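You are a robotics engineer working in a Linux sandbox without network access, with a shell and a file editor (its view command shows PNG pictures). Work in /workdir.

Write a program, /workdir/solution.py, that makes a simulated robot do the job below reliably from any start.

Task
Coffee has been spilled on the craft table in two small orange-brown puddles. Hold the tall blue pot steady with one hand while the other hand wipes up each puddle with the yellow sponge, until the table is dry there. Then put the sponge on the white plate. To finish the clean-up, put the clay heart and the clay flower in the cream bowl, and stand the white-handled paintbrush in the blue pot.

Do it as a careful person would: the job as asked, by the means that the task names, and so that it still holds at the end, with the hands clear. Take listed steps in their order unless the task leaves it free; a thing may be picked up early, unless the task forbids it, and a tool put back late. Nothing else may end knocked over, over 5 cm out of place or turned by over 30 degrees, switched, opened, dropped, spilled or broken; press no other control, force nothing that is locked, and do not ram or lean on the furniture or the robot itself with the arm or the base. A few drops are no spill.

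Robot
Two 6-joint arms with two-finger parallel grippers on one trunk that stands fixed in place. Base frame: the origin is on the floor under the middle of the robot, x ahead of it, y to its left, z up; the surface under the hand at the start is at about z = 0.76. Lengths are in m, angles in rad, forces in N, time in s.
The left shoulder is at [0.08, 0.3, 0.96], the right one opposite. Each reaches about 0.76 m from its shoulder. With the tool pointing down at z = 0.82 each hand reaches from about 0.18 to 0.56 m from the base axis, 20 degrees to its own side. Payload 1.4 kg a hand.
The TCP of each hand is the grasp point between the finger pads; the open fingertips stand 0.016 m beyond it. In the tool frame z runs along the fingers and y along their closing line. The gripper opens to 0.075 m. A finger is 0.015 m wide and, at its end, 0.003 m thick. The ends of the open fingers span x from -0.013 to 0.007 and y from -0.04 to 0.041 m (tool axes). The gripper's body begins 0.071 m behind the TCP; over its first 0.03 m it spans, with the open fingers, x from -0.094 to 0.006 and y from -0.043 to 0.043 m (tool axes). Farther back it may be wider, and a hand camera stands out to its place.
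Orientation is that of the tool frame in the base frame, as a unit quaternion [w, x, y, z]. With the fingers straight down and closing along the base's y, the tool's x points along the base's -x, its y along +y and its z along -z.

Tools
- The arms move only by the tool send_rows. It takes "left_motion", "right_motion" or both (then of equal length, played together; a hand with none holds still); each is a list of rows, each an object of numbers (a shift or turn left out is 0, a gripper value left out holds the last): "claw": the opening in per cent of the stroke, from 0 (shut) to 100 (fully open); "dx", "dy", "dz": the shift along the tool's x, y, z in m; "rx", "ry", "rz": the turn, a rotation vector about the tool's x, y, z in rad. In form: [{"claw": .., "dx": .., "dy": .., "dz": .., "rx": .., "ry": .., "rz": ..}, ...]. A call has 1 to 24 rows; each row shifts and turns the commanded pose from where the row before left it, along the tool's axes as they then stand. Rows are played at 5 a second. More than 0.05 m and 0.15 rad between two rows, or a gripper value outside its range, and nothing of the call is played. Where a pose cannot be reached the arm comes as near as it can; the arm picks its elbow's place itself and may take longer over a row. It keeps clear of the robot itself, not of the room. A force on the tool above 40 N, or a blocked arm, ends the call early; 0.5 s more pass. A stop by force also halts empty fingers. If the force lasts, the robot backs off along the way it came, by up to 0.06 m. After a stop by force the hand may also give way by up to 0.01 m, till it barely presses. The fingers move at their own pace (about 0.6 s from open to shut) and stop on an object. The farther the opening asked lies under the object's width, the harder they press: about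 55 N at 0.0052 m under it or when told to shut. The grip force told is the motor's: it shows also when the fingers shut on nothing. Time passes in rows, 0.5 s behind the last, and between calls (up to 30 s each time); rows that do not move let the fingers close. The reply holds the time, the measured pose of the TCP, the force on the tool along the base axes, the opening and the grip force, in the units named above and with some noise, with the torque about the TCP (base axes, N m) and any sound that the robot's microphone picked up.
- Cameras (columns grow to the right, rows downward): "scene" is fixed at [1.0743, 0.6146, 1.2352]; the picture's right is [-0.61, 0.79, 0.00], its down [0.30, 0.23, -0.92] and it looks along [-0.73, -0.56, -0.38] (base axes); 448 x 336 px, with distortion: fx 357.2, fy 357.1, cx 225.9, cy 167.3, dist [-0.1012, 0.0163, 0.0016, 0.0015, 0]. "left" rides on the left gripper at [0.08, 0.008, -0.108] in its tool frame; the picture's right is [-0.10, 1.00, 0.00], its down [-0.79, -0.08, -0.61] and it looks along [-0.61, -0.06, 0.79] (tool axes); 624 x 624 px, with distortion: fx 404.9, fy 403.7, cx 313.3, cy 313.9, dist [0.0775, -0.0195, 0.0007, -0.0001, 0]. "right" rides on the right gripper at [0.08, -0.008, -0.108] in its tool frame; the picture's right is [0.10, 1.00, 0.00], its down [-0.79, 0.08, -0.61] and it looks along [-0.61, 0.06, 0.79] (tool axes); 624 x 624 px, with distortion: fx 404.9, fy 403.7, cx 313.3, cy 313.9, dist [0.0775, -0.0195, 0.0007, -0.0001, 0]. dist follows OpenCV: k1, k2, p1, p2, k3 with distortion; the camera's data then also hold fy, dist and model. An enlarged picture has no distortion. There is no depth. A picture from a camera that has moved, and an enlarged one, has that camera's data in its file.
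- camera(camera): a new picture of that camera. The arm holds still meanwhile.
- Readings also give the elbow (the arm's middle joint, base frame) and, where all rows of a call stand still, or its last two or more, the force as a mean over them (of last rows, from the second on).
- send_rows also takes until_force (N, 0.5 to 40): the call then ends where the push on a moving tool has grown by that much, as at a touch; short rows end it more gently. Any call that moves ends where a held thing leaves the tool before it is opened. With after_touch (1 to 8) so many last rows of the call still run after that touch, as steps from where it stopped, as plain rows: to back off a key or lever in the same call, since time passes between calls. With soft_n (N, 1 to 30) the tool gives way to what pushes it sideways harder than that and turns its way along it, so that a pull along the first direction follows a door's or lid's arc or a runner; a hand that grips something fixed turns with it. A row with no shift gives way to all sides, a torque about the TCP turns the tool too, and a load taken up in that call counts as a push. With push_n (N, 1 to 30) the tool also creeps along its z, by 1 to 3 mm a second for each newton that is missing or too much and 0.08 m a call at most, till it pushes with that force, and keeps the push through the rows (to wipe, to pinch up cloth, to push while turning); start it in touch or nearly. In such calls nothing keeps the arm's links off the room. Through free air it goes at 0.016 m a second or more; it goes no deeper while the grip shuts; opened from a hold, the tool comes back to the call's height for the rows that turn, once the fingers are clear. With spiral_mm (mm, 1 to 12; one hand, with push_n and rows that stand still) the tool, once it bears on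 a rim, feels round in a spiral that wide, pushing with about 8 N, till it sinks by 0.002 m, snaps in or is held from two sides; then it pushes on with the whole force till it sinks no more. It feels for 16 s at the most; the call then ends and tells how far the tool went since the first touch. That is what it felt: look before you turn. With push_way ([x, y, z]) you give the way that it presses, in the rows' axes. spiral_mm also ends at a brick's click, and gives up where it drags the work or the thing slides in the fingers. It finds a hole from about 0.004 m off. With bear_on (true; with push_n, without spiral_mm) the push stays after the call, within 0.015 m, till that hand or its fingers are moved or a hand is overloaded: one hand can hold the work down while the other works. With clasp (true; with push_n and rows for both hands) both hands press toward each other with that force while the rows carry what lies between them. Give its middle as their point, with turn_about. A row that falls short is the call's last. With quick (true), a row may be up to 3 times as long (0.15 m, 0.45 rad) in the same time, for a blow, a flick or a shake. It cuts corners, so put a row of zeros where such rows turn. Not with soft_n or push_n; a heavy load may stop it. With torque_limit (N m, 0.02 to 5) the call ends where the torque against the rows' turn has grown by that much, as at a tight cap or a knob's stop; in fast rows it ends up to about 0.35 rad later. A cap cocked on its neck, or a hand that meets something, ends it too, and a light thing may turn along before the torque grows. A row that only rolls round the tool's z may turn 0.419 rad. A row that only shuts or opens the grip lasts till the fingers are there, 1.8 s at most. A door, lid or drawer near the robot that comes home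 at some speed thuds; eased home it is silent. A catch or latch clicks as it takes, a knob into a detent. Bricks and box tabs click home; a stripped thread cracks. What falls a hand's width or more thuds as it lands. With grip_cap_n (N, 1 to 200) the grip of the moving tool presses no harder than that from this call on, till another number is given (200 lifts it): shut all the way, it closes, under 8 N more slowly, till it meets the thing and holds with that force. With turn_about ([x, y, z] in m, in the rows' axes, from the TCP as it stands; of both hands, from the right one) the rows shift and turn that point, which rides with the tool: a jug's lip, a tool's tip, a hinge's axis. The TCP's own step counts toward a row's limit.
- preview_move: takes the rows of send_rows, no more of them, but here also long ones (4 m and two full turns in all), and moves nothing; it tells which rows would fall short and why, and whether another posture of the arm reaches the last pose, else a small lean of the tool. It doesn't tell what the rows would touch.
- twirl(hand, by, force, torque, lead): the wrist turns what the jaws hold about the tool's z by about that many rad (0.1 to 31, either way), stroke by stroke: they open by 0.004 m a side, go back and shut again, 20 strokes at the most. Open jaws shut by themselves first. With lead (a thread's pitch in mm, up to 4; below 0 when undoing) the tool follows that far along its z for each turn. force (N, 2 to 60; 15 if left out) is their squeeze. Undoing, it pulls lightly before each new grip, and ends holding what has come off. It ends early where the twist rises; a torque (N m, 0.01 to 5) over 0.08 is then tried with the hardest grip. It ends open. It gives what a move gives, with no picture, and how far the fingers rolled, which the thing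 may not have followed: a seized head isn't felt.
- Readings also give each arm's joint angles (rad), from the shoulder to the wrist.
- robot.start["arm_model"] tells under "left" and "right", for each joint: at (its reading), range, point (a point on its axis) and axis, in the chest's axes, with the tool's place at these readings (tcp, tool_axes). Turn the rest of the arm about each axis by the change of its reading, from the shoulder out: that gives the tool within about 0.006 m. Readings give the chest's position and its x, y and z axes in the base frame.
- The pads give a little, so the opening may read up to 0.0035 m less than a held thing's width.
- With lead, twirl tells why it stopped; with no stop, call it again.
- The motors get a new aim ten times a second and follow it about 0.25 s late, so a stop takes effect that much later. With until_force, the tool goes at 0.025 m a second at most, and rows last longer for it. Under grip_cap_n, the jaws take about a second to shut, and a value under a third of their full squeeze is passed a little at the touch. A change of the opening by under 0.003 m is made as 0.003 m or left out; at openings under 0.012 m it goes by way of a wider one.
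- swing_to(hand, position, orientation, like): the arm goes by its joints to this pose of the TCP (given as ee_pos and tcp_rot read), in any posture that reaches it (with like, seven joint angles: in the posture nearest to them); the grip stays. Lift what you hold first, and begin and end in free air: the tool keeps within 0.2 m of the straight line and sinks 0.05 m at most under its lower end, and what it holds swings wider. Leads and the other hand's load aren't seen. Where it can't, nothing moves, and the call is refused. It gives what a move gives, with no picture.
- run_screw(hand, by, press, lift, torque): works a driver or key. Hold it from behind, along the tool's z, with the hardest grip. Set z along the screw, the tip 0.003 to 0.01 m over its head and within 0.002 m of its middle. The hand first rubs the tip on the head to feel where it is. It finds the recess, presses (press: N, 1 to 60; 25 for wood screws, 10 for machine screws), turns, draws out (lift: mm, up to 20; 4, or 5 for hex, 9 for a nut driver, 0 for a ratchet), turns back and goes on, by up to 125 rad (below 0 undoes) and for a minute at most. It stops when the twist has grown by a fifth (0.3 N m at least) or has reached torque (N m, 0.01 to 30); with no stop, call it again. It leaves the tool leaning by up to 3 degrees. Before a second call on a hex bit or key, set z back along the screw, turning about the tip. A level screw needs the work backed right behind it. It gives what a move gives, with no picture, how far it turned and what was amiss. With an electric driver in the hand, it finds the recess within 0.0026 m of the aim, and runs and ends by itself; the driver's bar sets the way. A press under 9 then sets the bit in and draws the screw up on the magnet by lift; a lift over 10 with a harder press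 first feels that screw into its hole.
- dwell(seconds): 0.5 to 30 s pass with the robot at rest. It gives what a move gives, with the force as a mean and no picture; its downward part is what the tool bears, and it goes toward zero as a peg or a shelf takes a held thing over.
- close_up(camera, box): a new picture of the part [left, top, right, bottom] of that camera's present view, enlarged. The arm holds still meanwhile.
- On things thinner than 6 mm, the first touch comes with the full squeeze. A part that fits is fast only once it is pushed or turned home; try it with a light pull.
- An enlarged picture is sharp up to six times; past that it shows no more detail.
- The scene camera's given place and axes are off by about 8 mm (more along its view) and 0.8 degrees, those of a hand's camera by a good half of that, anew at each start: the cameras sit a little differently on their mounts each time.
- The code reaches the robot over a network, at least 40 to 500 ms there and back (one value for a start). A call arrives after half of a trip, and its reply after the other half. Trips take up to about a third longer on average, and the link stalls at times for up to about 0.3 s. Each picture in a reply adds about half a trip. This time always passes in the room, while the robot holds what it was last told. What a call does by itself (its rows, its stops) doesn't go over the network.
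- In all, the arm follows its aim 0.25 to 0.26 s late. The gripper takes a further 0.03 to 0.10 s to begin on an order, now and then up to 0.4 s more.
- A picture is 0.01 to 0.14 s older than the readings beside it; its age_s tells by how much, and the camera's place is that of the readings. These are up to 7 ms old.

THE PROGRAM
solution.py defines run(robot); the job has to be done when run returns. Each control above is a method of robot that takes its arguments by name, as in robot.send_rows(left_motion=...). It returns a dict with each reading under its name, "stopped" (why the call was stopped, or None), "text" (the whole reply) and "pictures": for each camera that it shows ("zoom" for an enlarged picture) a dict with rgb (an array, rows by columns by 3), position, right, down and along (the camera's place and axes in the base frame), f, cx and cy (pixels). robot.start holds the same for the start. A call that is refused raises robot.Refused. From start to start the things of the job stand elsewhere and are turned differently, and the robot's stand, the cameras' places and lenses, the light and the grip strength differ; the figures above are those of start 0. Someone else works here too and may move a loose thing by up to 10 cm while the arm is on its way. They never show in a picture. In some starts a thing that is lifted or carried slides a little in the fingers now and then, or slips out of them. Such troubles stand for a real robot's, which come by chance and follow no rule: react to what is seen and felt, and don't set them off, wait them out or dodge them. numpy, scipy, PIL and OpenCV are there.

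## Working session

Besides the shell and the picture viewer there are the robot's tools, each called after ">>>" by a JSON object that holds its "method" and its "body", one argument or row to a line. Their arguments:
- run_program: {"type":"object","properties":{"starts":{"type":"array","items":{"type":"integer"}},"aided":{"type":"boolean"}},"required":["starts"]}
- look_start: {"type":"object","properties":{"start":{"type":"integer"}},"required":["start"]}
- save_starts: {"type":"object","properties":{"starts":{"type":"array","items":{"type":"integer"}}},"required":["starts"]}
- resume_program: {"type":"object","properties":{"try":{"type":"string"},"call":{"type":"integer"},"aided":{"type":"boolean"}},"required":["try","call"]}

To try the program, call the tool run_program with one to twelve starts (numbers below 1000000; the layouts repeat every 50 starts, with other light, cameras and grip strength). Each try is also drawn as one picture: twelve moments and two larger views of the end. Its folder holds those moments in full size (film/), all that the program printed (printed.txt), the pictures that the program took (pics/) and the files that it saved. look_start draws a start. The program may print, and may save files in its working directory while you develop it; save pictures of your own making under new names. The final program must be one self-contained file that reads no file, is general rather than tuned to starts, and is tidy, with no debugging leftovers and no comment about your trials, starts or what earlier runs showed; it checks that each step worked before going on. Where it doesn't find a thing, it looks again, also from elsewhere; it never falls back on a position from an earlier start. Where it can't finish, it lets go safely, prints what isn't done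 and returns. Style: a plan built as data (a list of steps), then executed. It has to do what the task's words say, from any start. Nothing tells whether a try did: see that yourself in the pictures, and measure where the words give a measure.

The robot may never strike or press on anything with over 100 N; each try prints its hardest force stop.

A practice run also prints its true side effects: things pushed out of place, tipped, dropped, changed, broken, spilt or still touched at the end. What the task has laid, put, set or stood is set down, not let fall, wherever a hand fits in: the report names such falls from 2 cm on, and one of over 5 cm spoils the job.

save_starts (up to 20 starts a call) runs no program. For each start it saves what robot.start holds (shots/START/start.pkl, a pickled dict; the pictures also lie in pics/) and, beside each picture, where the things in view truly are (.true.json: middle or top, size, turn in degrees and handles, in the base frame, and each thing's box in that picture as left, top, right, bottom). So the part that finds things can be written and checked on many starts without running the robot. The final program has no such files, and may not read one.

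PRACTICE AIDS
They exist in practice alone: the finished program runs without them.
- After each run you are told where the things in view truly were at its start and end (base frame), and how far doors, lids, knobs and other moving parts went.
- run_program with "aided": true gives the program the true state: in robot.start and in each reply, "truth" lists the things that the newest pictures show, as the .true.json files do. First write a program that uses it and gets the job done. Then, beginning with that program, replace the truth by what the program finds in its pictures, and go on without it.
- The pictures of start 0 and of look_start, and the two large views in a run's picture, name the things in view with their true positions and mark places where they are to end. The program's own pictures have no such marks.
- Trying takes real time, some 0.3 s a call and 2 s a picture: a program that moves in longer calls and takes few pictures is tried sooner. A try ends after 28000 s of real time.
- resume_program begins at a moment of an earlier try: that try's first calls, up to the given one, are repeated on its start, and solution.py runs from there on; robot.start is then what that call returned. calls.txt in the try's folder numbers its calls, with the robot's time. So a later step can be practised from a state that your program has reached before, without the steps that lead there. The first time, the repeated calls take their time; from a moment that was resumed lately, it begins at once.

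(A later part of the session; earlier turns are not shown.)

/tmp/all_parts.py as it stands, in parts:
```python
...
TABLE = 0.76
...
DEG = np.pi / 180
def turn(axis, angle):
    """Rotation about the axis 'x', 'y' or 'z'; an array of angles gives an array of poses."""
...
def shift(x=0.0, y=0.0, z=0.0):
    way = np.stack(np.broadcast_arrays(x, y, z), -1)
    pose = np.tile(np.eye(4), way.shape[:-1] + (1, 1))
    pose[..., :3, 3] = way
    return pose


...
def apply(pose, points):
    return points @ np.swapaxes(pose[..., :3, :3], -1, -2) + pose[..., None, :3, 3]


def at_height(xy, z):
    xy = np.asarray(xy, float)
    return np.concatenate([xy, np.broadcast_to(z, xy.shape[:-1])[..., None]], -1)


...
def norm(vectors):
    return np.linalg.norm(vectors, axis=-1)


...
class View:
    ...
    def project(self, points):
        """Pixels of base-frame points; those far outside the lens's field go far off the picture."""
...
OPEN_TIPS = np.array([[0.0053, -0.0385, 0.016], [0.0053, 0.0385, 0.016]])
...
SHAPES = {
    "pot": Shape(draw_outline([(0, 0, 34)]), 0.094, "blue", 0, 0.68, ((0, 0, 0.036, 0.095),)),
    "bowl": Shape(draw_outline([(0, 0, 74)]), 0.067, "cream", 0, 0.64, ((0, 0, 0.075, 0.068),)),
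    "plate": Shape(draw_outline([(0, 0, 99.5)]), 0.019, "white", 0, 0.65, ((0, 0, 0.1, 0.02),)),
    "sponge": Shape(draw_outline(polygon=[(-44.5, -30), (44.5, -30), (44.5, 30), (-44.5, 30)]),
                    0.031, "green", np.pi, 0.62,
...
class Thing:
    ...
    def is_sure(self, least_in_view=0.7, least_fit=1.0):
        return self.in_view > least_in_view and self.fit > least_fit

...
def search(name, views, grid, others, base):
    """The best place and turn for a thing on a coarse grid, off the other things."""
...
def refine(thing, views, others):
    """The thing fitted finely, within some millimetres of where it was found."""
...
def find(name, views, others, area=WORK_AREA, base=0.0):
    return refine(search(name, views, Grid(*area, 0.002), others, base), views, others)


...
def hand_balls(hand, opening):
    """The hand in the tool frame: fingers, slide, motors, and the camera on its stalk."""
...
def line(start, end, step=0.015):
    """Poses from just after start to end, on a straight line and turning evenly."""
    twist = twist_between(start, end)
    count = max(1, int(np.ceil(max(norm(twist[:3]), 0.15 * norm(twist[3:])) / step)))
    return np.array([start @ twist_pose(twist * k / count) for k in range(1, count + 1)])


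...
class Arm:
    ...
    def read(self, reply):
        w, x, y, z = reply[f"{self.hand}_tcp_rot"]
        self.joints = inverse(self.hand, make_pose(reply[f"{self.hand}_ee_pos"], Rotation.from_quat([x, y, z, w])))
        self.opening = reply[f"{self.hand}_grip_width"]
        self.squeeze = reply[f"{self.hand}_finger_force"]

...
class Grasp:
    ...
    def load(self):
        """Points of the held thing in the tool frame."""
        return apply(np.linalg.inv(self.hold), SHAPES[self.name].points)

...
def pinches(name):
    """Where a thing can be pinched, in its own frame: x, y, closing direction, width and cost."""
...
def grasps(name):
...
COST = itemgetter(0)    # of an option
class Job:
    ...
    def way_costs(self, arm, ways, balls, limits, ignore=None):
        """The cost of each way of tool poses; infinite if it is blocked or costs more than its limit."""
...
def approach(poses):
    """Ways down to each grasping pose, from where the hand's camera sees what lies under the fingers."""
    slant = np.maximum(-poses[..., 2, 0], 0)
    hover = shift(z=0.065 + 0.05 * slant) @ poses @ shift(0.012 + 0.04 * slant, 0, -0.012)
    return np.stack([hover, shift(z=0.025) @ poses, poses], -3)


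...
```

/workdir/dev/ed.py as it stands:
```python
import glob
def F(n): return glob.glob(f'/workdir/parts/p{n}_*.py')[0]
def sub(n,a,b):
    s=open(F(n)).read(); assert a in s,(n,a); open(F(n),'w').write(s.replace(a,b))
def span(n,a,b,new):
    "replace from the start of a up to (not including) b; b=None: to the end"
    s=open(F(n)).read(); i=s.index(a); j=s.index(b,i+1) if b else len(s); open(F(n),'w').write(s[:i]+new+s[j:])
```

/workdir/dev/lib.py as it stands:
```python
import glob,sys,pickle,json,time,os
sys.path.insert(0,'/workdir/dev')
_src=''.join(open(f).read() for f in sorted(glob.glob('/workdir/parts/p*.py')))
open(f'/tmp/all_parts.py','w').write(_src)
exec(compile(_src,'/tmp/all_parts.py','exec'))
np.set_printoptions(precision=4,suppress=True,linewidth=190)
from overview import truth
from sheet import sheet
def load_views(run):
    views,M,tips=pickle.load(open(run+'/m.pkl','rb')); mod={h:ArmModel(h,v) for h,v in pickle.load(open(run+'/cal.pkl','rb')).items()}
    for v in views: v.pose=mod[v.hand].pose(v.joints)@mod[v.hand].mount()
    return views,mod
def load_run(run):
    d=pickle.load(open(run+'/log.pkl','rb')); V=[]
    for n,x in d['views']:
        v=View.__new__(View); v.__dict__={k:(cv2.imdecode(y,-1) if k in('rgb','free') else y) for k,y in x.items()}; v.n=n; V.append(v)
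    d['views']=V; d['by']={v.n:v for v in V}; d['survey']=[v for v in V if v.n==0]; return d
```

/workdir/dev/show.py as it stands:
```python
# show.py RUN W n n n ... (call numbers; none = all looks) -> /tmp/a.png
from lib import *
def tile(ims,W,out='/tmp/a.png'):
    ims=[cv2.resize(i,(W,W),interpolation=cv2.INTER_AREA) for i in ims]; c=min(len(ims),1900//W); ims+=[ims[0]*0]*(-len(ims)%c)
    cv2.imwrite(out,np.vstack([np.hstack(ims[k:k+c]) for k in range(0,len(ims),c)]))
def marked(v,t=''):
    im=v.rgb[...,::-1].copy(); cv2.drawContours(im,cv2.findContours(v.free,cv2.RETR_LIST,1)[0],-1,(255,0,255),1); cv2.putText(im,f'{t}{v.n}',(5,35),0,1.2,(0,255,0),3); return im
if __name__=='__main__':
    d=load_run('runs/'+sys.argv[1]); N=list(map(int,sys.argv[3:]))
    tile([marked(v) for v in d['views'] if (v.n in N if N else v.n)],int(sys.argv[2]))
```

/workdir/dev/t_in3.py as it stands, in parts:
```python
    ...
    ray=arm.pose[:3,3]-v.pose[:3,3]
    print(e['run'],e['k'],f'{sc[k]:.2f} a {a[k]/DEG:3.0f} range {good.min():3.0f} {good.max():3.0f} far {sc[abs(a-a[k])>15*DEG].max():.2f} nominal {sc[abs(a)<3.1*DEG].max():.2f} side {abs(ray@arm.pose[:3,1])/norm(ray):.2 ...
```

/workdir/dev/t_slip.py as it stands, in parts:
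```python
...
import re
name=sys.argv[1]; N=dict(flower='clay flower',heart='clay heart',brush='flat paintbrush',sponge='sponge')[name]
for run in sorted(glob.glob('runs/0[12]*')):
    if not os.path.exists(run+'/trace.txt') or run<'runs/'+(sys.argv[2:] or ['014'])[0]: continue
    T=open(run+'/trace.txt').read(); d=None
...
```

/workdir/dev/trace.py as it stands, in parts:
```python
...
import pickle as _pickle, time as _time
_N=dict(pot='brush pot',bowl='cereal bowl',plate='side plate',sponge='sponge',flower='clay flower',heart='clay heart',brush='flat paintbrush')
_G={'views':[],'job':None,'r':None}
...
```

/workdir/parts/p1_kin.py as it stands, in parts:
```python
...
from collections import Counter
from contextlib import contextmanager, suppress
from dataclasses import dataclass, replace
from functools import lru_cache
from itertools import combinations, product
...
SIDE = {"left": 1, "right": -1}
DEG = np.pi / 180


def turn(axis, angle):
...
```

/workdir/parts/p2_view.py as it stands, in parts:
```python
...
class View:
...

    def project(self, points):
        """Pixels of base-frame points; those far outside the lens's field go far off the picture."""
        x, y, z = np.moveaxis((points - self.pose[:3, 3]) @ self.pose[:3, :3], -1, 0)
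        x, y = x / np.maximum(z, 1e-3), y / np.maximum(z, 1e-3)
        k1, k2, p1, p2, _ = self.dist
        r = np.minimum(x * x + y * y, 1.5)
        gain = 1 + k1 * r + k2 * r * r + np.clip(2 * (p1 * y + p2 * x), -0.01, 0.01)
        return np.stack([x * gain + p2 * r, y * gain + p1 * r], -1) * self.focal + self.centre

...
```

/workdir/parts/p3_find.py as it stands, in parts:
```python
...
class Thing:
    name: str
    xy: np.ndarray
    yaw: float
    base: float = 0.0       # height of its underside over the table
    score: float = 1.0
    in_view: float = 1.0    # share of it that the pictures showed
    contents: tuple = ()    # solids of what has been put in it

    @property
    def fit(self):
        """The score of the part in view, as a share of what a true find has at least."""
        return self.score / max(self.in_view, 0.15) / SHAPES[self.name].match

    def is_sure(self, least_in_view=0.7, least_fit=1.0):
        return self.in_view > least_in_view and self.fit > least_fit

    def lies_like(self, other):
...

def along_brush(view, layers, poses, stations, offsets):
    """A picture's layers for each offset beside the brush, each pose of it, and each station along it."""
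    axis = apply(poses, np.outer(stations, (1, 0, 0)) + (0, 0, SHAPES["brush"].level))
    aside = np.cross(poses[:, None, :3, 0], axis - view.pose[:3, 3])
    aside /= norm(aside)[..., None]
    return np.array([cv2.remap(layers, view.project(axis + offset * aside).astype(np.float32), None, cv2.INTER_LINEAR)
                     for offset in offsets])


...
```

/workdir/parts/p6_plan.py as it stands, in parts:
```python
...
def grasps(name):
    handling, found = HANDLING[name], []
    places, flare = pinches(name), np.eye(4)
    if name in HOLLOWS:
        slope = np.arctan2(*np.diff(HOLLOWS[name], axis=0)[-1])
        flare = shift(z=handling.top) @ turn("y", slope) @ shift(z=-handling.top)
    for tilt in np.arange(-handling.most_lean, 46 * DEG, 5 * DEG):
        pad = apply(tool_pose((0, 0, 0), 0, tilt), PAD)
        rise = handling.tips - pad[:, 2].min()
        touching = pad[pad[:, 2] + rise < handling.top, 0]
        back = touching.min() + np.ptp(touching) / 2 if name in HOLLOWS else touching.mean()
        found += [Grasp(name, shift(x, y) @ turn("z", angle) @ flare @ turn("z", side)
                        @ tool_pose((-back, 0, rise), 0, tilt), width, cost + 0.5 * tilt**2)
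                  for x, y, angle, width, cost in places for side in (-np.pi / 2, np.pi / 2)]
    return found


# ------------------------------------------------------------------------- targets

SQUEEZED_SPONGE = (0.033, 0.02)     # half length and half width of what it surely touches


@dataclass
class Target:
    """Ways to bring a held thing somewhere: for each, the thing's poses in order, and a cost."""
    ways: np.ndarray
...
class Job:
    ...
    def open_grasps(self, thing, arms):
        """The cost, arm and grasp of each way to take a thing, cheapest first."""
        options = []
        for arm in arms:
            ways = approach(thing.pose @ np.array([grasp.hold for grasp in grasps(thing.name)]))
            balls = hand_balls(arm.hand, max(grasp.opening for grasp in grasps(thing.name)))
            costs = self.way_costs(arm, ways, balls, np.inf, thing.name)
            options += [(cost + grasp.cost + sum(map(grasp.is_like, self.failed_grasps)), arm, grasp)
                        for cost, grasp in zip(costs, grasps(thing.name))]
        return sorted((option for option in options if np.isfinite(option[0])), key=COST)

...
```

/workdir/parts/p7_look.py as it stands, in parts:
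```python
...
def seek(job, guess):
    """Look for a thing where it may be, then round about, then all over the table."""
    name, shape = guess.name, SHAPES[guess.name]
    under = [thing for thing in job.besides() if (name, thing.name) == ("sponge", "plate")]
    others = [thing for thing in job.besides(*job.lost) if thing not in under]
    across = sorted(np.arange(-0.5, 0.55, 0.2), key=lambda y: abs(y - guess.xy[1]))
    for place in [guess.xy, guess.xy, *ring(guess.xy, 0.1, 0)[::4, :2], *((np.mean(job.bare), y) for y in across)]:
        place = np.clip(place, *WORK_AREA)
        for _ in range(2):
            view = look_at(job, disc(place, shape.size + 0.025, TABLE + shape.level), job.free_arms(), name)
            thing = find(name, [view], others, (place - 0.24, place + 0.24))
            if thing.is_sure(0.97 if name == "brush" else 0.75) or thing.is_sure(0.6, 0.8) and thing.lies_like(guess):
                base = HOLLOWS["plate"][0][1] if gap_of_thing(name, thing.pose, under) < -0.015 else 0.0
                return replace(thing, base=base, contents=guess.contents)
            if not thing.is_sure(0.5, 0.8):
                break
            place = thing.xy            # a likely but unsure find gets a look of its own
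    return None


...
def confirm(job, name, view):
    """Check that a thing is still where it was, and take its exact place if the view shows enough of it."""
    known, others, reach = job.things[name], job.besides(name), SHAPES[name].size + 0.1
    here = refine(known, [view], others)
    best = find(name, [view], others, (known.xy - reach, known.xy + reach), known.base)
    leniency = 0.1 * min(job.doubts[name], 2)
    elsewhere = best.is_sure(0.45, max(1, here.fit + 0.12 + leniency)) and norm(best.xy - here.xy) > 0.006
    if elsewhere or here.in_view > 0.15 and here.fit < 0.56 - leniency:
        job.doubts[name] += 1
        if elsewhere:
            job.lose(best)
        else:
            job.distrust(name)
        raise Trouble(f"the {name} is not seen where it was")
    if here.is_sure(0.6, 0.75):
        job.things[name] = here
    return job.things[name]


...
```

View /tmp/a.png

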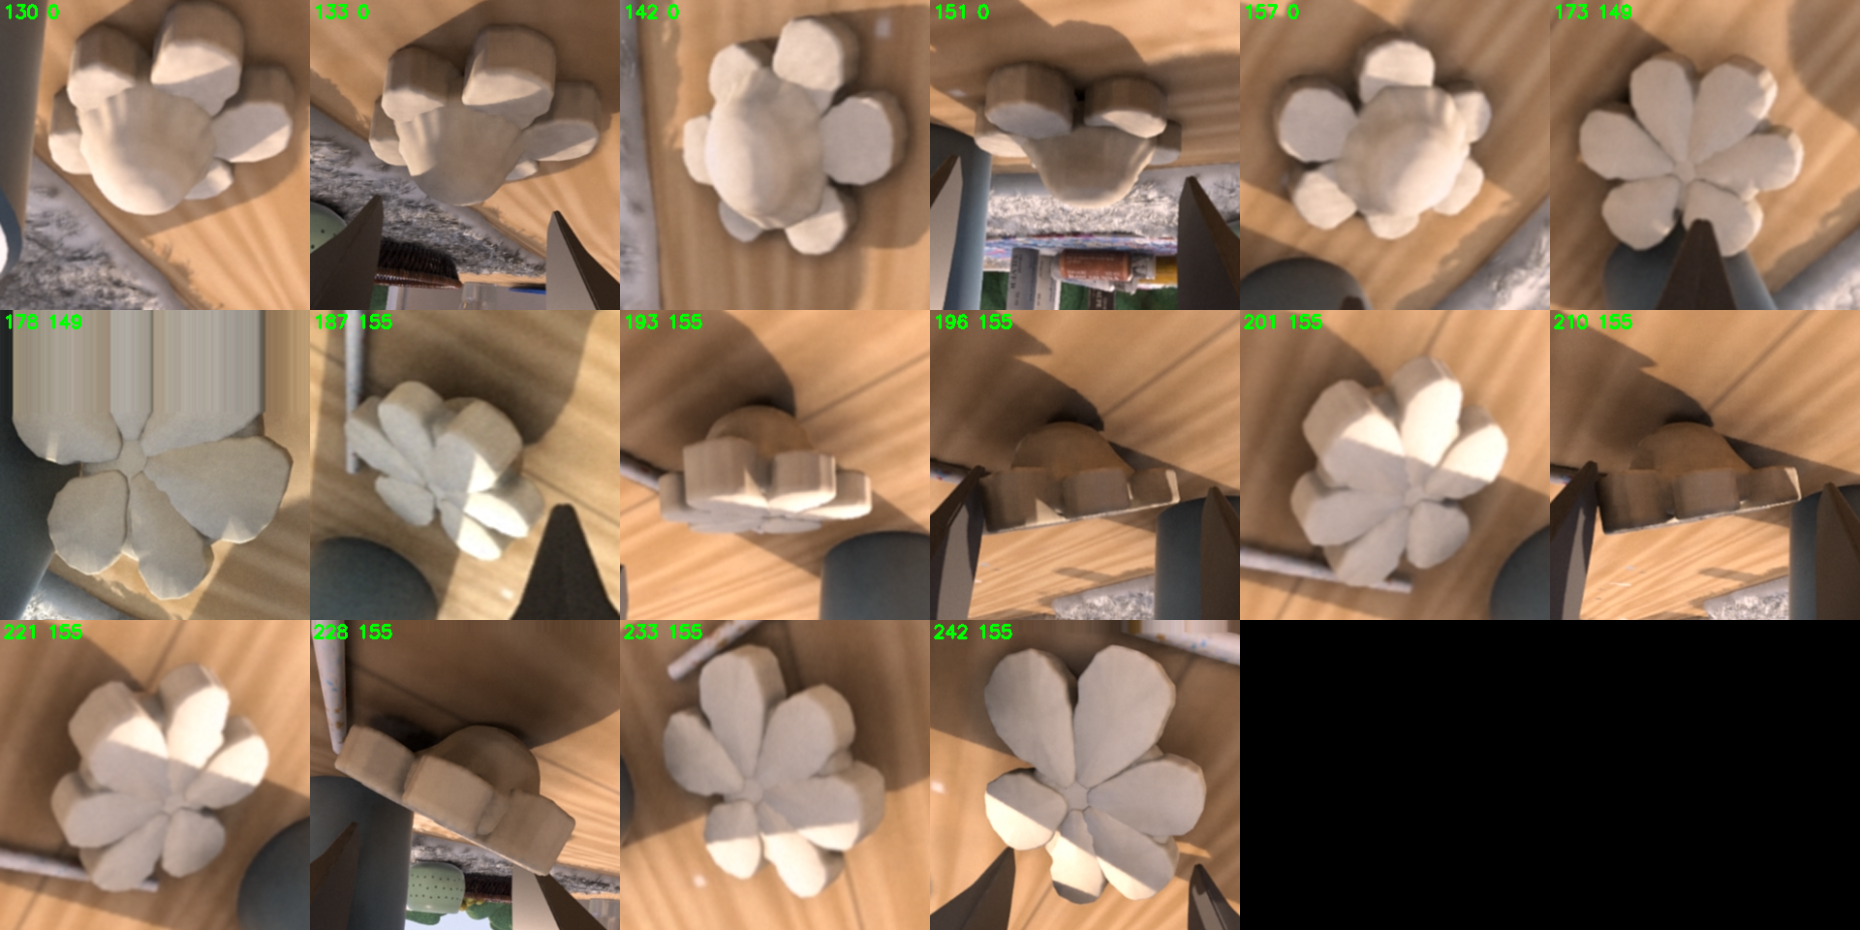

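```bash
cd /workdir && cat > dev/t_up.py <<'E'
from show import *
from copy import copy
import re
MIRROR=np.diag([1.,-1,1,1])
def moved(v,T):
    v=copy(v); v.pose=T@v.pose; return v
def fu(flower,views,tilt=27,n=18):
    options=[]
    for toward in np.arange(0,360,360/n)*DEG:
        frame=shift(*flower.xy,TABLE+flower.base+0.031)@turn('z',toward)@turn('y',tilt*DEG)@MIRROR@shift(z=-TABLE-0.013)
        fit=find('flower',[moved(v,np.linalg.inv(frame)) for v in views],[],((-.075,)*2,(.075,)*2))
        options.append((fit.score,fit.in_view,toward,frame@fit.pose))
    return options
def tr(d,n):
    t=None
    for name,kw,rep in d['log'][:n]:
        t=next((x for x in rep.get('truth') or [] if x['name']=='clay flower'),t)
    return t
if __name__=='__main__':
  ims=[]
  for run,N,base in (('020_start53',(142,157,173,187,201,221,233,242),0),('021_start138',(143,160,177),0),('021_start138',(204,206,214),.02),('021_start130',(137,151),0),('020_start36',(161,),0),('020_start107',(140,),0)):
    d=load_run('runs/'+run)
    for n in N:
        v=d['by'][n]; t=tr(d,n); c=np.array(t['centre'][:2]); t0=time.time()
        f=find('flower',[v],[],(c-.1,c+.1),base); o=fu(f,[v]); b=max(o,key=COST)
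        o2=fu(replace(f,xy=b[3][:2,3]),[v]); b2=max(o2,key=COST)
        cen=lambda P:((apply(P,np.array([[0,0,-.004]]))[0]-t['centre'])*1e3).round()
        print(run,n,'tilt',t.get('tilt'),f'flat {f.score:.2f} v{f.in_view:.2f} up {b[0]:.2f} v{b[1]:.2f} {b[2]/DEG:.0f}',cen(b[3]),f'again {b2[0]:.2f} {b2[2]/DEG:.0f}',cen(b2[3]),' '.join(f'{x[0]*100:.0f}' for x in o2),f'{time.time()-t0:.1f}s')
        im=v.rgb[...,::-1].copy(); px=v.project(apply(b2[3],at_height(SHAPES['flower'].outline,.013)))
        cv2.polylines(im,[px.astype(np.int32)],True,(0,0,255),1); m=px.mean(0); r=int(np.ptp(px,axis=0).max()*.8)
        im=cv2.resize(cv2.getRectSubPix(im,(2*r,2*r),tuple(map(float,m))),(310,310)); cv2.putText(im,str(n),(5,25),0,.8,(0,255,0),2); ims.append(im)
  tile(ims,310)
E
export OMP_NUM_THREADS=1; python dev/t_up.py
```

```text
020_start53 142 tilt 0 flat 0.78 v1.00 up 0.73 v1.00 280 [-12.  -2.  -5.] again 0.72 280 [-12.  -2.  -4.] 52 52 54 54 55 59 61 65 64 62 62 62 64 67 72 68 64 54 8.8s
020_start53 157 tilt 0 flat 0.80 v1.00 up 0.66 v1.00 260 [-11.   9.  -1.] again 0.65 240 [-9.  9. -4.] 60 55 58 60 58 62 61 58 57 59 60 65 65 65 63 58 59 61 8.9s
020_start53 173 tilt 149 flat 0.62 v0.94 up 0.74 v0.91 200 [-0. -4. -4.] again 0.74 200 [-0. -4. -4.] 54 54 57 57 59 64 66 68 71 73 74 66 61 54 58 59 52 55 8.8s
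020_start53 187 tilt 155 flat 0.58 v0.94 up 0.67 v0.93 340 [-4. -1.  3.] again 0.62 340 [-3.  2. -1.] 57 54 54 50 50 50 52 52 50 48 49 53 53 52 54 55 57 62 8.8s
020_start53 201 tilt 155 flat 0.61 v1.00 up 0.69 v1.00 340 [-1. -1. -1.] again 0.69 340 [-1. -1. -1.] 68 63 58 56 60 62 60 59 58 59 58 57 56 59 59 58 67 69 8.8s
020_start53 221 tilt 155 flat 0.62 v1.00 up 0.73 v1.00 340 [-4.  1.  4.] again 0.68 320 [ 1.  0. -3.] 67 61 58 55 61 58 57 58 57 56 57 53 55 58 60 57 68 67 9.0s
020_start53 233 tilt 155 flat 0.62 v1.00 up 0.78 v1.00 320 [-1.  1. -0.] again 0.78 320 [-1.  1. -1.] 61 56 56 56 54 53 53 56 56 56 60 62 62 63 67 70 78 70 9.1s
020_start53 242 tilt 155 flat 0.53 v0.97 up 0.79 v0.94 320 [-4.  2.  0.] again 0.77 320 [-4.  3. -1.] 70 62 55 51 49 47 51 47 45 48 53 57 61 67 71 75 77 70 9.4s
021_start138 143 tilt 0 flat 0.82 v0.98 up 0.73 v0.98 320 [-8. -1. -2.] again 0.72 320 [-7. -0. -4.] 64 60 60 56 57 63 64 66 69 69 67 67 67 69 71 71 72 66 9.1s
021_start138 160 tilt 7 flat 0.68 v0.85 up 0.59 v0.88 60 [ -6.   5. -10.] again 0.60 240 [-14.  13.  -9.] 44 47 57 59 53 58 55 55 49 53 54 57 60 51 52 50 47 47 8.8s
021_start138 177 tilt 154 flat 0.57 v1.00 up 0.73 v1.00 200 [ 2.  4. -2.] again 0.74 200 [ 1.  4. -1.] 52 50 50 49 53 57 60 65 70 73 74 73 67 62 58 54 48 53 9.1s
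021_start138 204 tilt 137 flat 0.36 v0.99 up 0.41 v0.99 240 [ 0.  2. -4.] again 0.45 220 [ 0.  0. -1.] 33 33 34 35 34 32 30 34 34 34 43 45 44 39 30 28 32 30 9.2s
021_start138 206 tilt 137 flat 0.41 v0.99 up 0.45 v0.99 240 [-1.  0. -4.] again 0.46 220 [ 0. -2. -1.] 35 36 33 37 34 31 28 33 37 38 44 46 45 44 43 40 35 37 9.4s
021_start138 214 tilt 137 flat 0.40 v1.00 up 0.47 v1.00 260 [-3.  3. -3.] again 0.49 260 [-4.  2. -1.] 35 33 34 37 34 31 31 32 36 39 44 46 48 49 45 40 37 38 9.7s
021_start130 137 tilt 0 flat 0.77 v1.00 up 0.71 v0.99 320 [-7. -3. -3.] again 0.71 320 [-7. -2. -4.] 65 62 60 59 53 54 56 55 59 59 61 63 62 62 65 66 71 66 9.4s
021_start130 151 tilt 0 flat 0.80 v1.00 up 0.74 v1.00 320 [-8. -2. -2.] again 0.74 320 [-8. -1. -4.] 66 62 61 59 55 55 56 57 62 60 61 61 60 62 65 69 74 67 9.7s
020_start36 161 tilt 0 flat 0.84 v1.00 up 0.63 v1.00 80 [-16. -21.   5.] again 0.61 80 [-10. -19.  -6.] 54 52 52 55 61 61 55 58 60 58 55 57 57 56 56 58 56 56 9.5s
020_start107 140 tilt 0 flat 0.62 v0.79 up 0.61 v0.81 320 [-8. -3. -3.] again 0.61 320 [-7. -3. -4.] 56 50 48 47 51 47 50 56 52 49 49 49 49 54 56 59 61 59 9.5s
```

View /tmp/a.png

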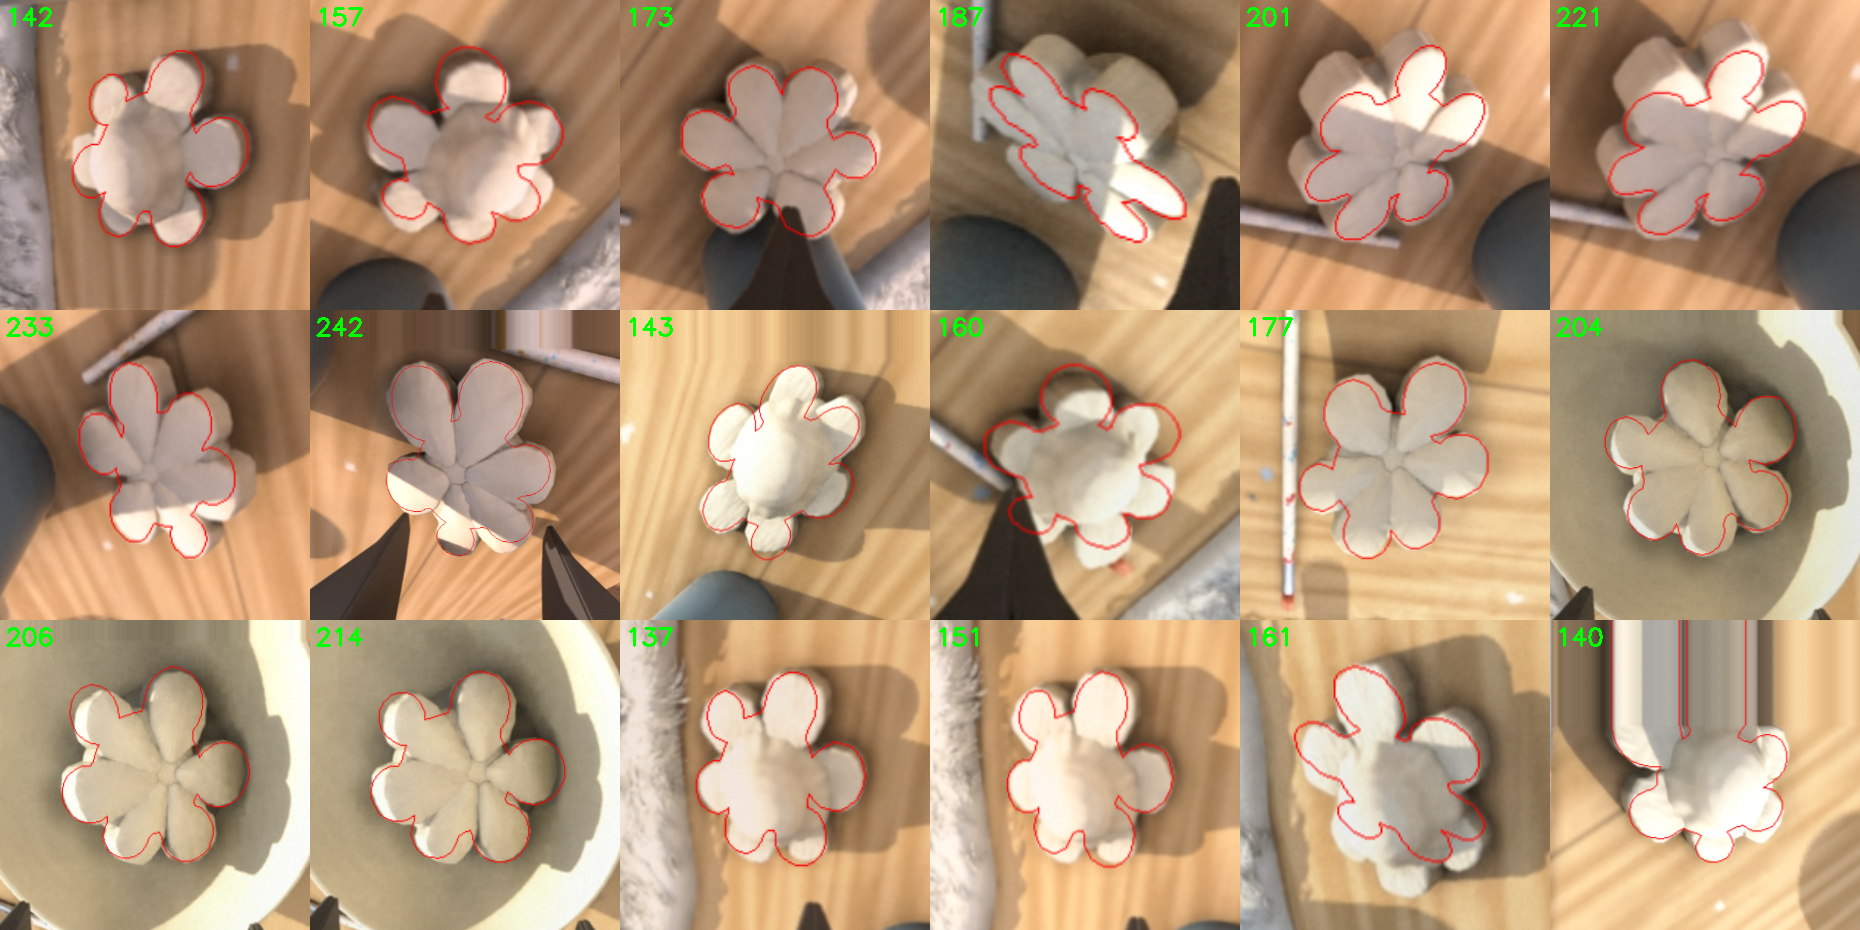

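```bash
cd /workdir && cat > dev/t_up2.py <<'E'
from t_up import *
k=int(sys.argv[1])
for run in sorted(glob.glob('runs/02*'))[k::2]:
    T=open(run+'/trace.txt').read(); d=load_run(run)
    a=re.search(r'\[(\d+)\] STEP put the clay flower',T); b=re.search(r'\[(\d+)\] STEP stand',T); out=''
    for m in(a,b):
        v=d['by'].get(int(m[1]))
        if not v: continue
        c=None
        for name,kw,rep in d['log'][:v.n]: c=next((np.array(x['centre'][:2]) for x in rep.get('truth') or [] if x['name']=='cereal bowl'),c)
        f=find('flower',[v],[],(c-.114,c+.114),.02); b_=max(fu(replace(f,xy=c),[v],n=12),key=COST)
        out+=f' | flat {f.score:.2f} d{norm(f.xy-c)*1e3:3.0f} up {b_[0]:.2f} d{norm(b_[3][:2,3]-c)*1e3:3.0f}'
    print(run[5:].ljust(13),out,flush=True)
E
export OMP_NUM_THREADS=1; python dev/t_up2.py 0 > /tmp/u0 & python dev/t_up2.py 1 >/tmp/u1; wait; cat /tmp/u0 /tmp/u1
```

```text
020_start107   | flat 0.33 d 15 up 0.41 d  4 | flat 0.60 d  9 up 0.57 d 15
020_start32    | flat 0.42 d 11 up 0.43 d 12 | flat 0.60 d  8 up 0.49 d  9
020_start36    | flat 0.00 d176 up 0.00 d119 | flat 0.57 d  3 up 0.47 d  4
020_start53    | flat 0.41 d 11 up 0.42 d 13
020_start59    | flat 0.29 d  8 up 0.36 d 57 | flat 0.58 d  5 up 0.51 d  5
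020_start79    | flat 0.28 d  9 up 0.37 d 63 | flat 0.59 d  6 up 0.51 d 11
021_start101   | flat 0.29 d  9 up 0.38 d 55 | flat 0.59 d  6 up 0.54 d  1
021_start105   | flat 0.40 d  5 up 0.40 d 17 | flat 0.58 d  4 up 0.54 d 16
021_start113   | flat 0.44 d 15 up 0.46 d 14 | flat 0.63 d  6 up 0.51 d  2
021_start118   | flat 0.41 d120 up 0.42 d 49 | flat 0.55 d  2 up 0.50 d 13
021_start130   | flat 0.25 d 11 up 0.39 d 55 | flat 0.57 d  6 up 0.46 d  6
021_start134   | flat 0.29 d  8 up 0.34 d 65 | flat 0.55 d  4 up 0.46 d 13
020_start24    | flat 0.34 d 69 up 0.37 d 64 | flat 0.62 d  4 up 0.51 d  5
020_start35    | flat 0.37 d 57 up 0.39 d 40 | flat 0.60 d  2 up 0.47 d  7
020_start51    | flat 0.39 d 15 up 0.44 d 17 | flat 0.61 d  5 up 0.52 d  2
020_start56    | flat 0.43 d 13 up 0.42 d 12 | flat 0.50 d  4 up 0.49 d  4
020_start76    | flat 0.40 d 51 up 0.44 d 45 | flat 0.63 d  5 up 0.53 d  0
020_start89    | flat 0.40 d 11 up 0.42 d 51 | flat 0.62 d  7 up 0.51 d 14
021_start102   | flat 0.33 d 10 up 0.36 d 12 | flat 0.61 d  1 up 0.53 d  4
021_start108   | flat 0.36 d 13 up 0.38 d 12 | flat 0.62 d  2 up 0.51 d  2
021_start116   | flat 0.39 d 54 up 0.40 d 38 | flat 0.60 d  3 up 0.44 d 11
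021_start122   | flat 0.39 d 41 up 0.42 d 36 | flat 0.67 d  3 up 0.53 d  9
021_start131   | flat 0.35 d 10 up 0.40 d 11 | flat 0.56 d  2 up 0.49 d  6
021_start138   | flat 0.32 d 12 up 0.37 d 47 | flat 0.00 d176 up 0.00 d119
```

```bash
cd /workdir && python - <<'E'
import sys; sys.path.insert(0,'dev')
from ed import *
sub(1,'''from contextlib import contextmanager, suppress
''','''from contextlib import contextmanager, suppress
from copy import copy
''')
sub(1,'''DEG = np.pi / 180
''','''DEG = np.pi / 180
MIRROR = np.diag([1, -1, 1, 1])
''')
sub(2,'''    def project(self, points):''','''    def within(self, frame):
        view = copy(self)
        view.pose = np.linalg.inv(frame) @ self.pose
        return view

    def project(self, points):''')
sub(3,'''    contents: tuple = ()    # solids of what has been put in it
''','''    contents: tuple = ()    # solids of what has been put in it
    upturned: object = None     # if it lies upside down: the pose of its mirror image, in its own frame
''')
sub(3,'''def along_brush(''','''def either_way_up(flower, view):
    """The flower as it was found, or as it lies on its dome, tipped to some side, if that fits clearly better."""
    least_score = max(flower.score + 0.04, 0.62 * flower.in_view)
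    for toward in np.arange(0, 360, 20) * DEG:
        frame = (shift(*flower.xy, TABLE + 0.031) @ turn("z", toward) @ turn("y", 27 * DEG)
                 @ MIRROR @ shift(z=-TABLE - SHAPES["flower"].level))
        image = find("flower", [view.within(frame)], [], ((-0.075, -0.075), (0.075, 0.075)))
        if image.score > max(flower.score, least_score):
            flower = replace(flower, score=image.score, upturned=np.linalg.inv(flower.pose) @ frame @ image.pose)
    return flower


def along_brush(''')
sub(7,'''            if thing.is_sure(0.97 if''','''            if name == "flower" and thing.is_sure(0.75, 0.8):
                thing = either_way_up(thing, view)
            if thing.is_sure(0.97 if''')
sub(7,'''    here = refine(known, [view], others)
''','''    if known.upturned is not None:      # from close by, its tipped face may be seen edge-on
        return known
    here = refine(known, [view], others)
''')
sub(6,'''    return found

''','''    return found


def grasps_of(thing):
    """The grasps for a thing as it now lies."""
    if thing.upturned is None:
        return grasps(thing.name)
    tipped = (replace(grasp, hold=thing.upturned @ grasp.hold @ MIRROR) for grasp in grasps(thing.name))
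    return [grasp for grasp in tipped if apply(grasp.hold, OPEN_TIPS)[:, 2].min() > 0.008]

''')
span(6,'''        options = []
        for arm in arms:
            ways = approach''','''        return sorted((option''','''        candidates, options = grasps_of(thing), []
        ways = approach(thing.pose @ np.array([grasp.hold for grasp in candidates]))
        for arm in arms:
            balls = hand_balls(arm.hand, max(grasp.opening for grasp in candidates))
            options += [(cost + grasp.cost + sum(map(grasp.is_like, self.failed_grasps)), arm, grasp)
                        for cost, grasp in zip(self.way_costs(arm, ways, balls, np.inf, thing.name), candidates)]
''')
E
cat dev/resume.py; grep -n "" runs/021_start101/calls.txt | sed -n 104,112p | cut -c1-200; cd /workdir; python dev/show.py 021_start101 470 101 104 122 125 145 148 187 190
```

```text
_run2=run
def run(robot):
    robot.start["pictures"]={h:robot.camera(camera=h)["pictures"][h] for h in SIDE}
    _run2(robot)
104:104 249.9 s camera
105:105 251.9 s send_rows
106:106 252.7 s send_rows
107:107 253.6 s send_rows
108:108 254.6 s send_rows
109:109 257.2 s send_rows
110:110 258.8 s send_rows
111:111 261.7 s send_rows
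112:112 264.6 s send_rows
```

View /tmp/a.png

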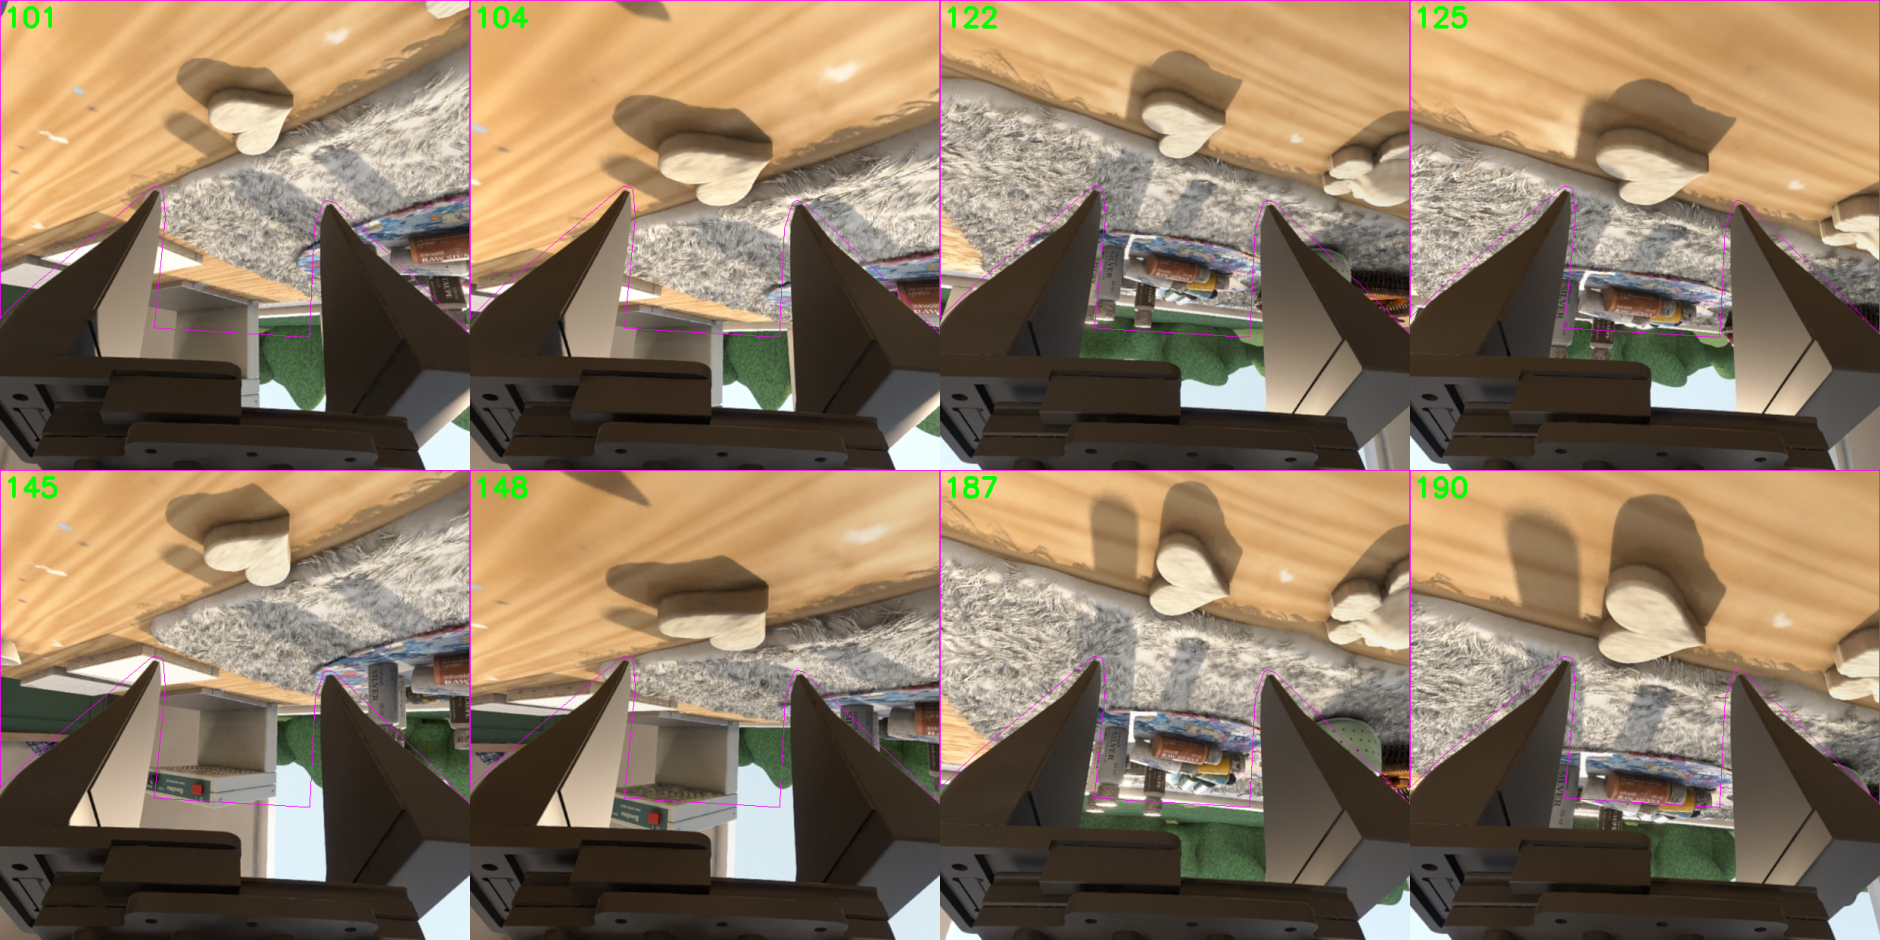

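```bash
cd /workdir && cat dev/calls.py; head -12 runs/021_start101/trace.txt; python dev/calls.py 021_start101 102 110;  python dev/calls.py 021_start101 124 131; python dev/calls.py 021_start101 147 152; python dev/calls.py 021_start101 189 194; python - <<'E'
import pickle,glob,numpy as np
np.set_printoptions(precision=1,suppress=True,linewidth=200)
for r in sorted(glob.glob('/workdir/runs/021*')):
    d=pickle.load(open(r+'/log.pkl','rb')); print(r[-8:],d['cal']['right'][3:]*1e3)
E
```

```text
# calls.py RUN hand a b
from lib import *
d=load_run('runs/'+sys.argv[1]); h=sys.argv[2]
for k in range(int(sys.argv[3])-1,int(sys.argv[4])):
    n,kw,r=d['log'][k]
    if n=='camera': print(k+1,n,kw); continue
    m=kw.get(h+'_motion')
    class R: start=r
    a=Arm(R,h); a.model=ArmModel(h,d['cal'][h])
    print(k+1,n,(f"claw {m[0]['claw']*.75:.1f}" if 'claw' in m[0] else len(m)) if m else '','w',r[h+'_grip_width'],'F',r[h+'_finger_force'],a.pose[:3,3],'z',a.pose[:3,2].round(2),'f',r[h+'_wrist_force'],(r['stopped'] or '')[:50],[l for l in r['text'].split('\n') if 'sound' in l or 'hear' in l])
[0] STEP look over the table
[28] cal miss 1.32 views 14 14 ['left', 'right']
[28]    see pot(0.471,-0.256,0) s1.07 v1.00
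[28]    see bowl(0.467,-0.473,0) s0.84 v1.00
[28]    see plate(0.545,0.378,0) s1.00 v1.00
[28]    see sponge(0.497,0.091,-0) s0.88 v1.00
[28]    see flower(0.610,-0.138,-164) s0.78 v1.00
[28]    see heart(0.636,-0.276,180) s0.91 v1.00
[28]    see brush(0.413,-0.330,179) s0.99 v1.00
[28] STEP find the puddles
[28] puddles [(927, [0.489, -0.029]), (891, [0.6, 0.04])] [0.35  0.666]
[28] STEP take the sponge
start101 [81.6 24.8  2.2 23.9 13.2  9.8  9.7 -4.3 -2.   3.9  3.8  2.6  4.4 22.1  5.8  4.2]
start102 [22.1 16.3 50.9 22.4 13.1  9.7  9.9 -8.6  2.3  7.8  1.7 11.4 -2.4  5.1 -1.3  7.6]
start105 [44.5 45.8 16.4 19.6 12.8  9.4  9.8 -0.1 -0.3 -1.4 -1.4 10.2  0.6  9.7  3.3  6.9]
start108 [ 40.2 -11.7  28.2  17.6  13.   10.    9.9   0.4  -0.3   0.9   0.9  -2.4   1.1  12.2  -3.    4.7]
start113 [-36.7 -43.  -11.   15.3  12.8   9.3   9.6  -2.3  -1.9  -1.8  10.3   4.6   4.3  -4.8  -6.3   7.9]
start116 [48.6 25.9 20.5 23.5 13.4  9.8  9.8 -8.4  1.3  8.9 -6.7 -6.  -0.6 11.9  2.6  5.7]
start118 [ 32.8 -39.8 -36.9  21.1  13.7  10.1   9.8  -0.6   1.4  -2.9  -0.4 -11.6  -0.9  11.3  -5.2   7.4]
start122 [  6.6 -11.1 -27.5  20.2  12.3   9.    9.7  -7.2   0.   10.1  -1.9  -7.6   0.    4.9  -2.7   6.7]
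start130 [69.8 -9.9 -7.6 20.6 13.7 10.6  9.4 -4.4 -3.9  4.1  0.9 -4.1  3.3 18.9 -2.7  5.4]
start131 [  8.8 -16.3  62.9  19.8  12.8   9.6   9.8   2.6   8.6  -0.3   3.6   1.6   0.5   4.9  -8.1   9. ]
start134 [-38.1  25.8 -40.2  25.7  13.1   9.3  10.    6.1  -2.7  -3.2   1.    5.7  -3.1  -9.8   5.7  10.4]
start138 [ 61.9 -47.1  57.4  22.3  14.4  11.3   9.3  -8.9   2.6   7.    2.2   4.2  -1.1  17.3  -9.2   5.1]Traceback (most recent call last):
  File "/workdir/dev/calls.py", line 4, in <module>
    for k in range(int(sys.argv[3])-1,int(sys.argv[4])):
                                          ~~~~~~~~^^^
IndexError: list index out of range
Traceback (most recent call last):
  File "/workdir/dev/calls.py", line 4, in <module>
    for k in range(int(sys.argv[3])-1,int(sys.argv[4])):
                                          ~~~~~~~~^^^
IndexError: list index out of range
Traceback (most recent call last):
  File "/workdir/dev/calls.py", line 4, in <module>
    for k in range(int(sys.argv[3])-1,int(sys.argv[4])):
                                          ~~~~~~~~^^^
IndexError: list index out of range
Traceback (most recent call last):
  File "/workdir/dev/calls.py", line 4, in <module>
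    for k in range(int(sys.argv[3])-1,int(sys.argv[4])):
                                          ~~~~~~~~^^^
IndexError: list index out of range
```

```bash
cd /workdir && for r in "102 110" "124 131" "147 152" "189 194"; do python dev/calls.py 021_start101 right $r | cut -c1-150; done; cat > dev/t_pinch.py <<'E'
from show import *
ims=[]
for p in pinches('heart')[:17]:
    im=np.full((310,310,3),255,np.uint8); R=turn('z',p[2])[:2,:2]
    o=(SHAPES['heart'].outline-p[:2])@R
    cv2.polylines(im,[(155+o*3500).astype(np.int32)],True,(0,0,0),1)
    for s in(-1,1): cv2.line(im,(int(155+s*p[3]*1750),155-21),(int(155+s*p[3]*1750),155+21),(0,0,255),2)
    cv2.putText(im,f'{p[2]/DEG:.0f} w{p[3]*1e3:.0f} c{p[4]:.2f}',(5,25),0,.7,(0,128,0),2); ims.append(im)
tile(ims,310)
E
python dev/t_pinch.py
```

```text
102 send_rows 6 w 0.0748 F 0.1 [ 0.6234 -0.2711  0.8091] z [ 0.39 -0.32 -0.87] f [-10.3, -0.9, 0.3]  []
103 send_rows 1 w 0.0748 F 0.1 [ 0.6262 -0.272   0.8056] z [ 0.39 -0.32 -0.86] f [-7.5, -1.4, 1.2]  []
104 camera {'camera': 'right'}
105 send_rows 4 w 0.0748 F 0.1 [ 0.6292 -0.2723  0.7856] z [ 0.39 -0.31 -0.86] f [0.4, 1.0, 1.5]  []
106 send_rows 1 w 0.0748 F 0.0 [ 0.6246 -0.2705  0.7771] z [ 0.39 -0.32 -0.87] f [8.1, 1.0, 0.1]  []
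107 send_rows 1 w 0.0748 F 0.1 [ 0.624  -0.2726  0.7767] z [ 0.38 -0.32 -0.87] f [2.3, 0.1, 0.6]  []
108 send_rows 1 w 0.0748 F 0.0 [ 0.6233 -0.2726  0.777 ] z [ 0.38 -0.32 -0.87] f [-3.8, -0.4, -0.5]  []
109 send_rows claw 0.0 w 0.0183 F 0.0 [ 0.616  -0.2732  0.7764] z [ 0.35 -0.33 -0.88] f [-4.4, 0.6, 1.4] stopped in row 1 (right hand): the held thing
110 send_rows claw 75.0 w 0.075 F 0.1 [ 0.6183 -0.2733  0.7765] z [ 0.36 -0.32 -0.87] f [-0.5, 0.8, 0.0]  []
124 send_rows 1 w 0.075 F 0.1 [ 0.6214 -0.3036  0.8064] z [ 0.47  0.19 -0.86] f [-6.5, 0.4, -0.1]  []
125 camera {'camera': 'right'}
126 send_rows 4 w 0.075 F 0.0 [ 0.6233 -0.3021  0.7848] z [ 0.47  0.18 -0.86] f [0.5, -0.7, 1.5]  []
127 send_rows 1 w 0.075 F 0.0 [ 0.6198 -0.3032  0.7782] z [ 0.47  0.18 -0.87] f [-2.4, -0.5, 1.3]  []
128 send_rows 1 w 0.075 F 0.2 [ 0.617  -0.303   0.7782] z [ 0.46  0.18 -0.87] f [-8.5, -0.8, 1.2]  []
129 send_rows 1 w 0.075 F 0.1 [ 0.6189 -0.3028  0.7794] z [ 0.46  0.19 -0.87] f [-5.0, 0.3, 0.0]  []
130 send_rows claw 0.0 w 0.0 F 28.9 [ 0.623  -0.3036  0.7872] z [ 0.47  0.19 -0.86] f [-3.9, 0.5, 2.2]  []
131 send_rows claw 75.0 w 0.075 F 0.1 [ 0.6235 -0.3039  0.7871] z [ 0.47  0.19 -0.86] f [-1.0, -0.8, 1.7]  []
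147 send_rows 1 w 0.075 F 0.1 [ 0.6256 -0.2737  0.8046] z [ 0.53 -0.47 -0.7 ] f [-7.5, -1.1, 1.9]  []
148 camera {'camera': 'right'}
149 send_rows 4 w 0.075 F 0.0 [ 0.6267 -0.2744  0.7825] z [ 0.53 -0.47 -0.71] f [-5.6, -1.1, 3.0]  []
150 send_rows 1 w 0.075 F 0.1 [ 0.625  -0.2746  0.7794] z [ 0.53 -0.47 -0.71] f [0.8, 1.3, 2.3]  []
151 send_rows claw 0.0 w 0.0 F 1.0 [ 0.6161 -0.2675  0.7823] z [ 0.51 -0.47 -0.72] f [-2.9, 3.2, 6.1]  []
152 send_rows claw 75.0 w 0.075 F 0.0 [ 0.6222 -0.2747  0.7763] z [ 0.52 -0.47 -0.71] f [-4.8, -1.0, 0.7]  []
189 send_rows 1 w 0.075 F 0.1 [ 0.6378 -0.2726  0.8064] z [ 0.41  0.11 -0.9 ] f [-3.3, -0.8, 1.6]  []
190 camera {'camera': 'right'}
191 send_rows 4 w 0.075 F 0.1 [ 0.6385 -0.2724  0.7847] z [ 0.41  0.11 -0.9 ] f [0.6, -0.3, 1.6]  []
192 send_rows 1 w 0.075 F 0.0 [ 0.6359 -0.2726  0.7797] z [ 0.4   0.11 -0.91] f [0.2, -0.7, 2.2]  []
193 send_rows claw 0.0 w 0.0489 F 20.3 [ 0.6337 -0.2719  0.7777] z [ 0.4   0.11 -0.91] f [9.3, 0.0, 4.2]  []
194 send_rows 11 w 0.0485 F 28.6 [ 0.6092 -0.2794  0.8588] z [ 0.41  0.11 -0.91] f [8.5, 1.0, -1.4]  []
```

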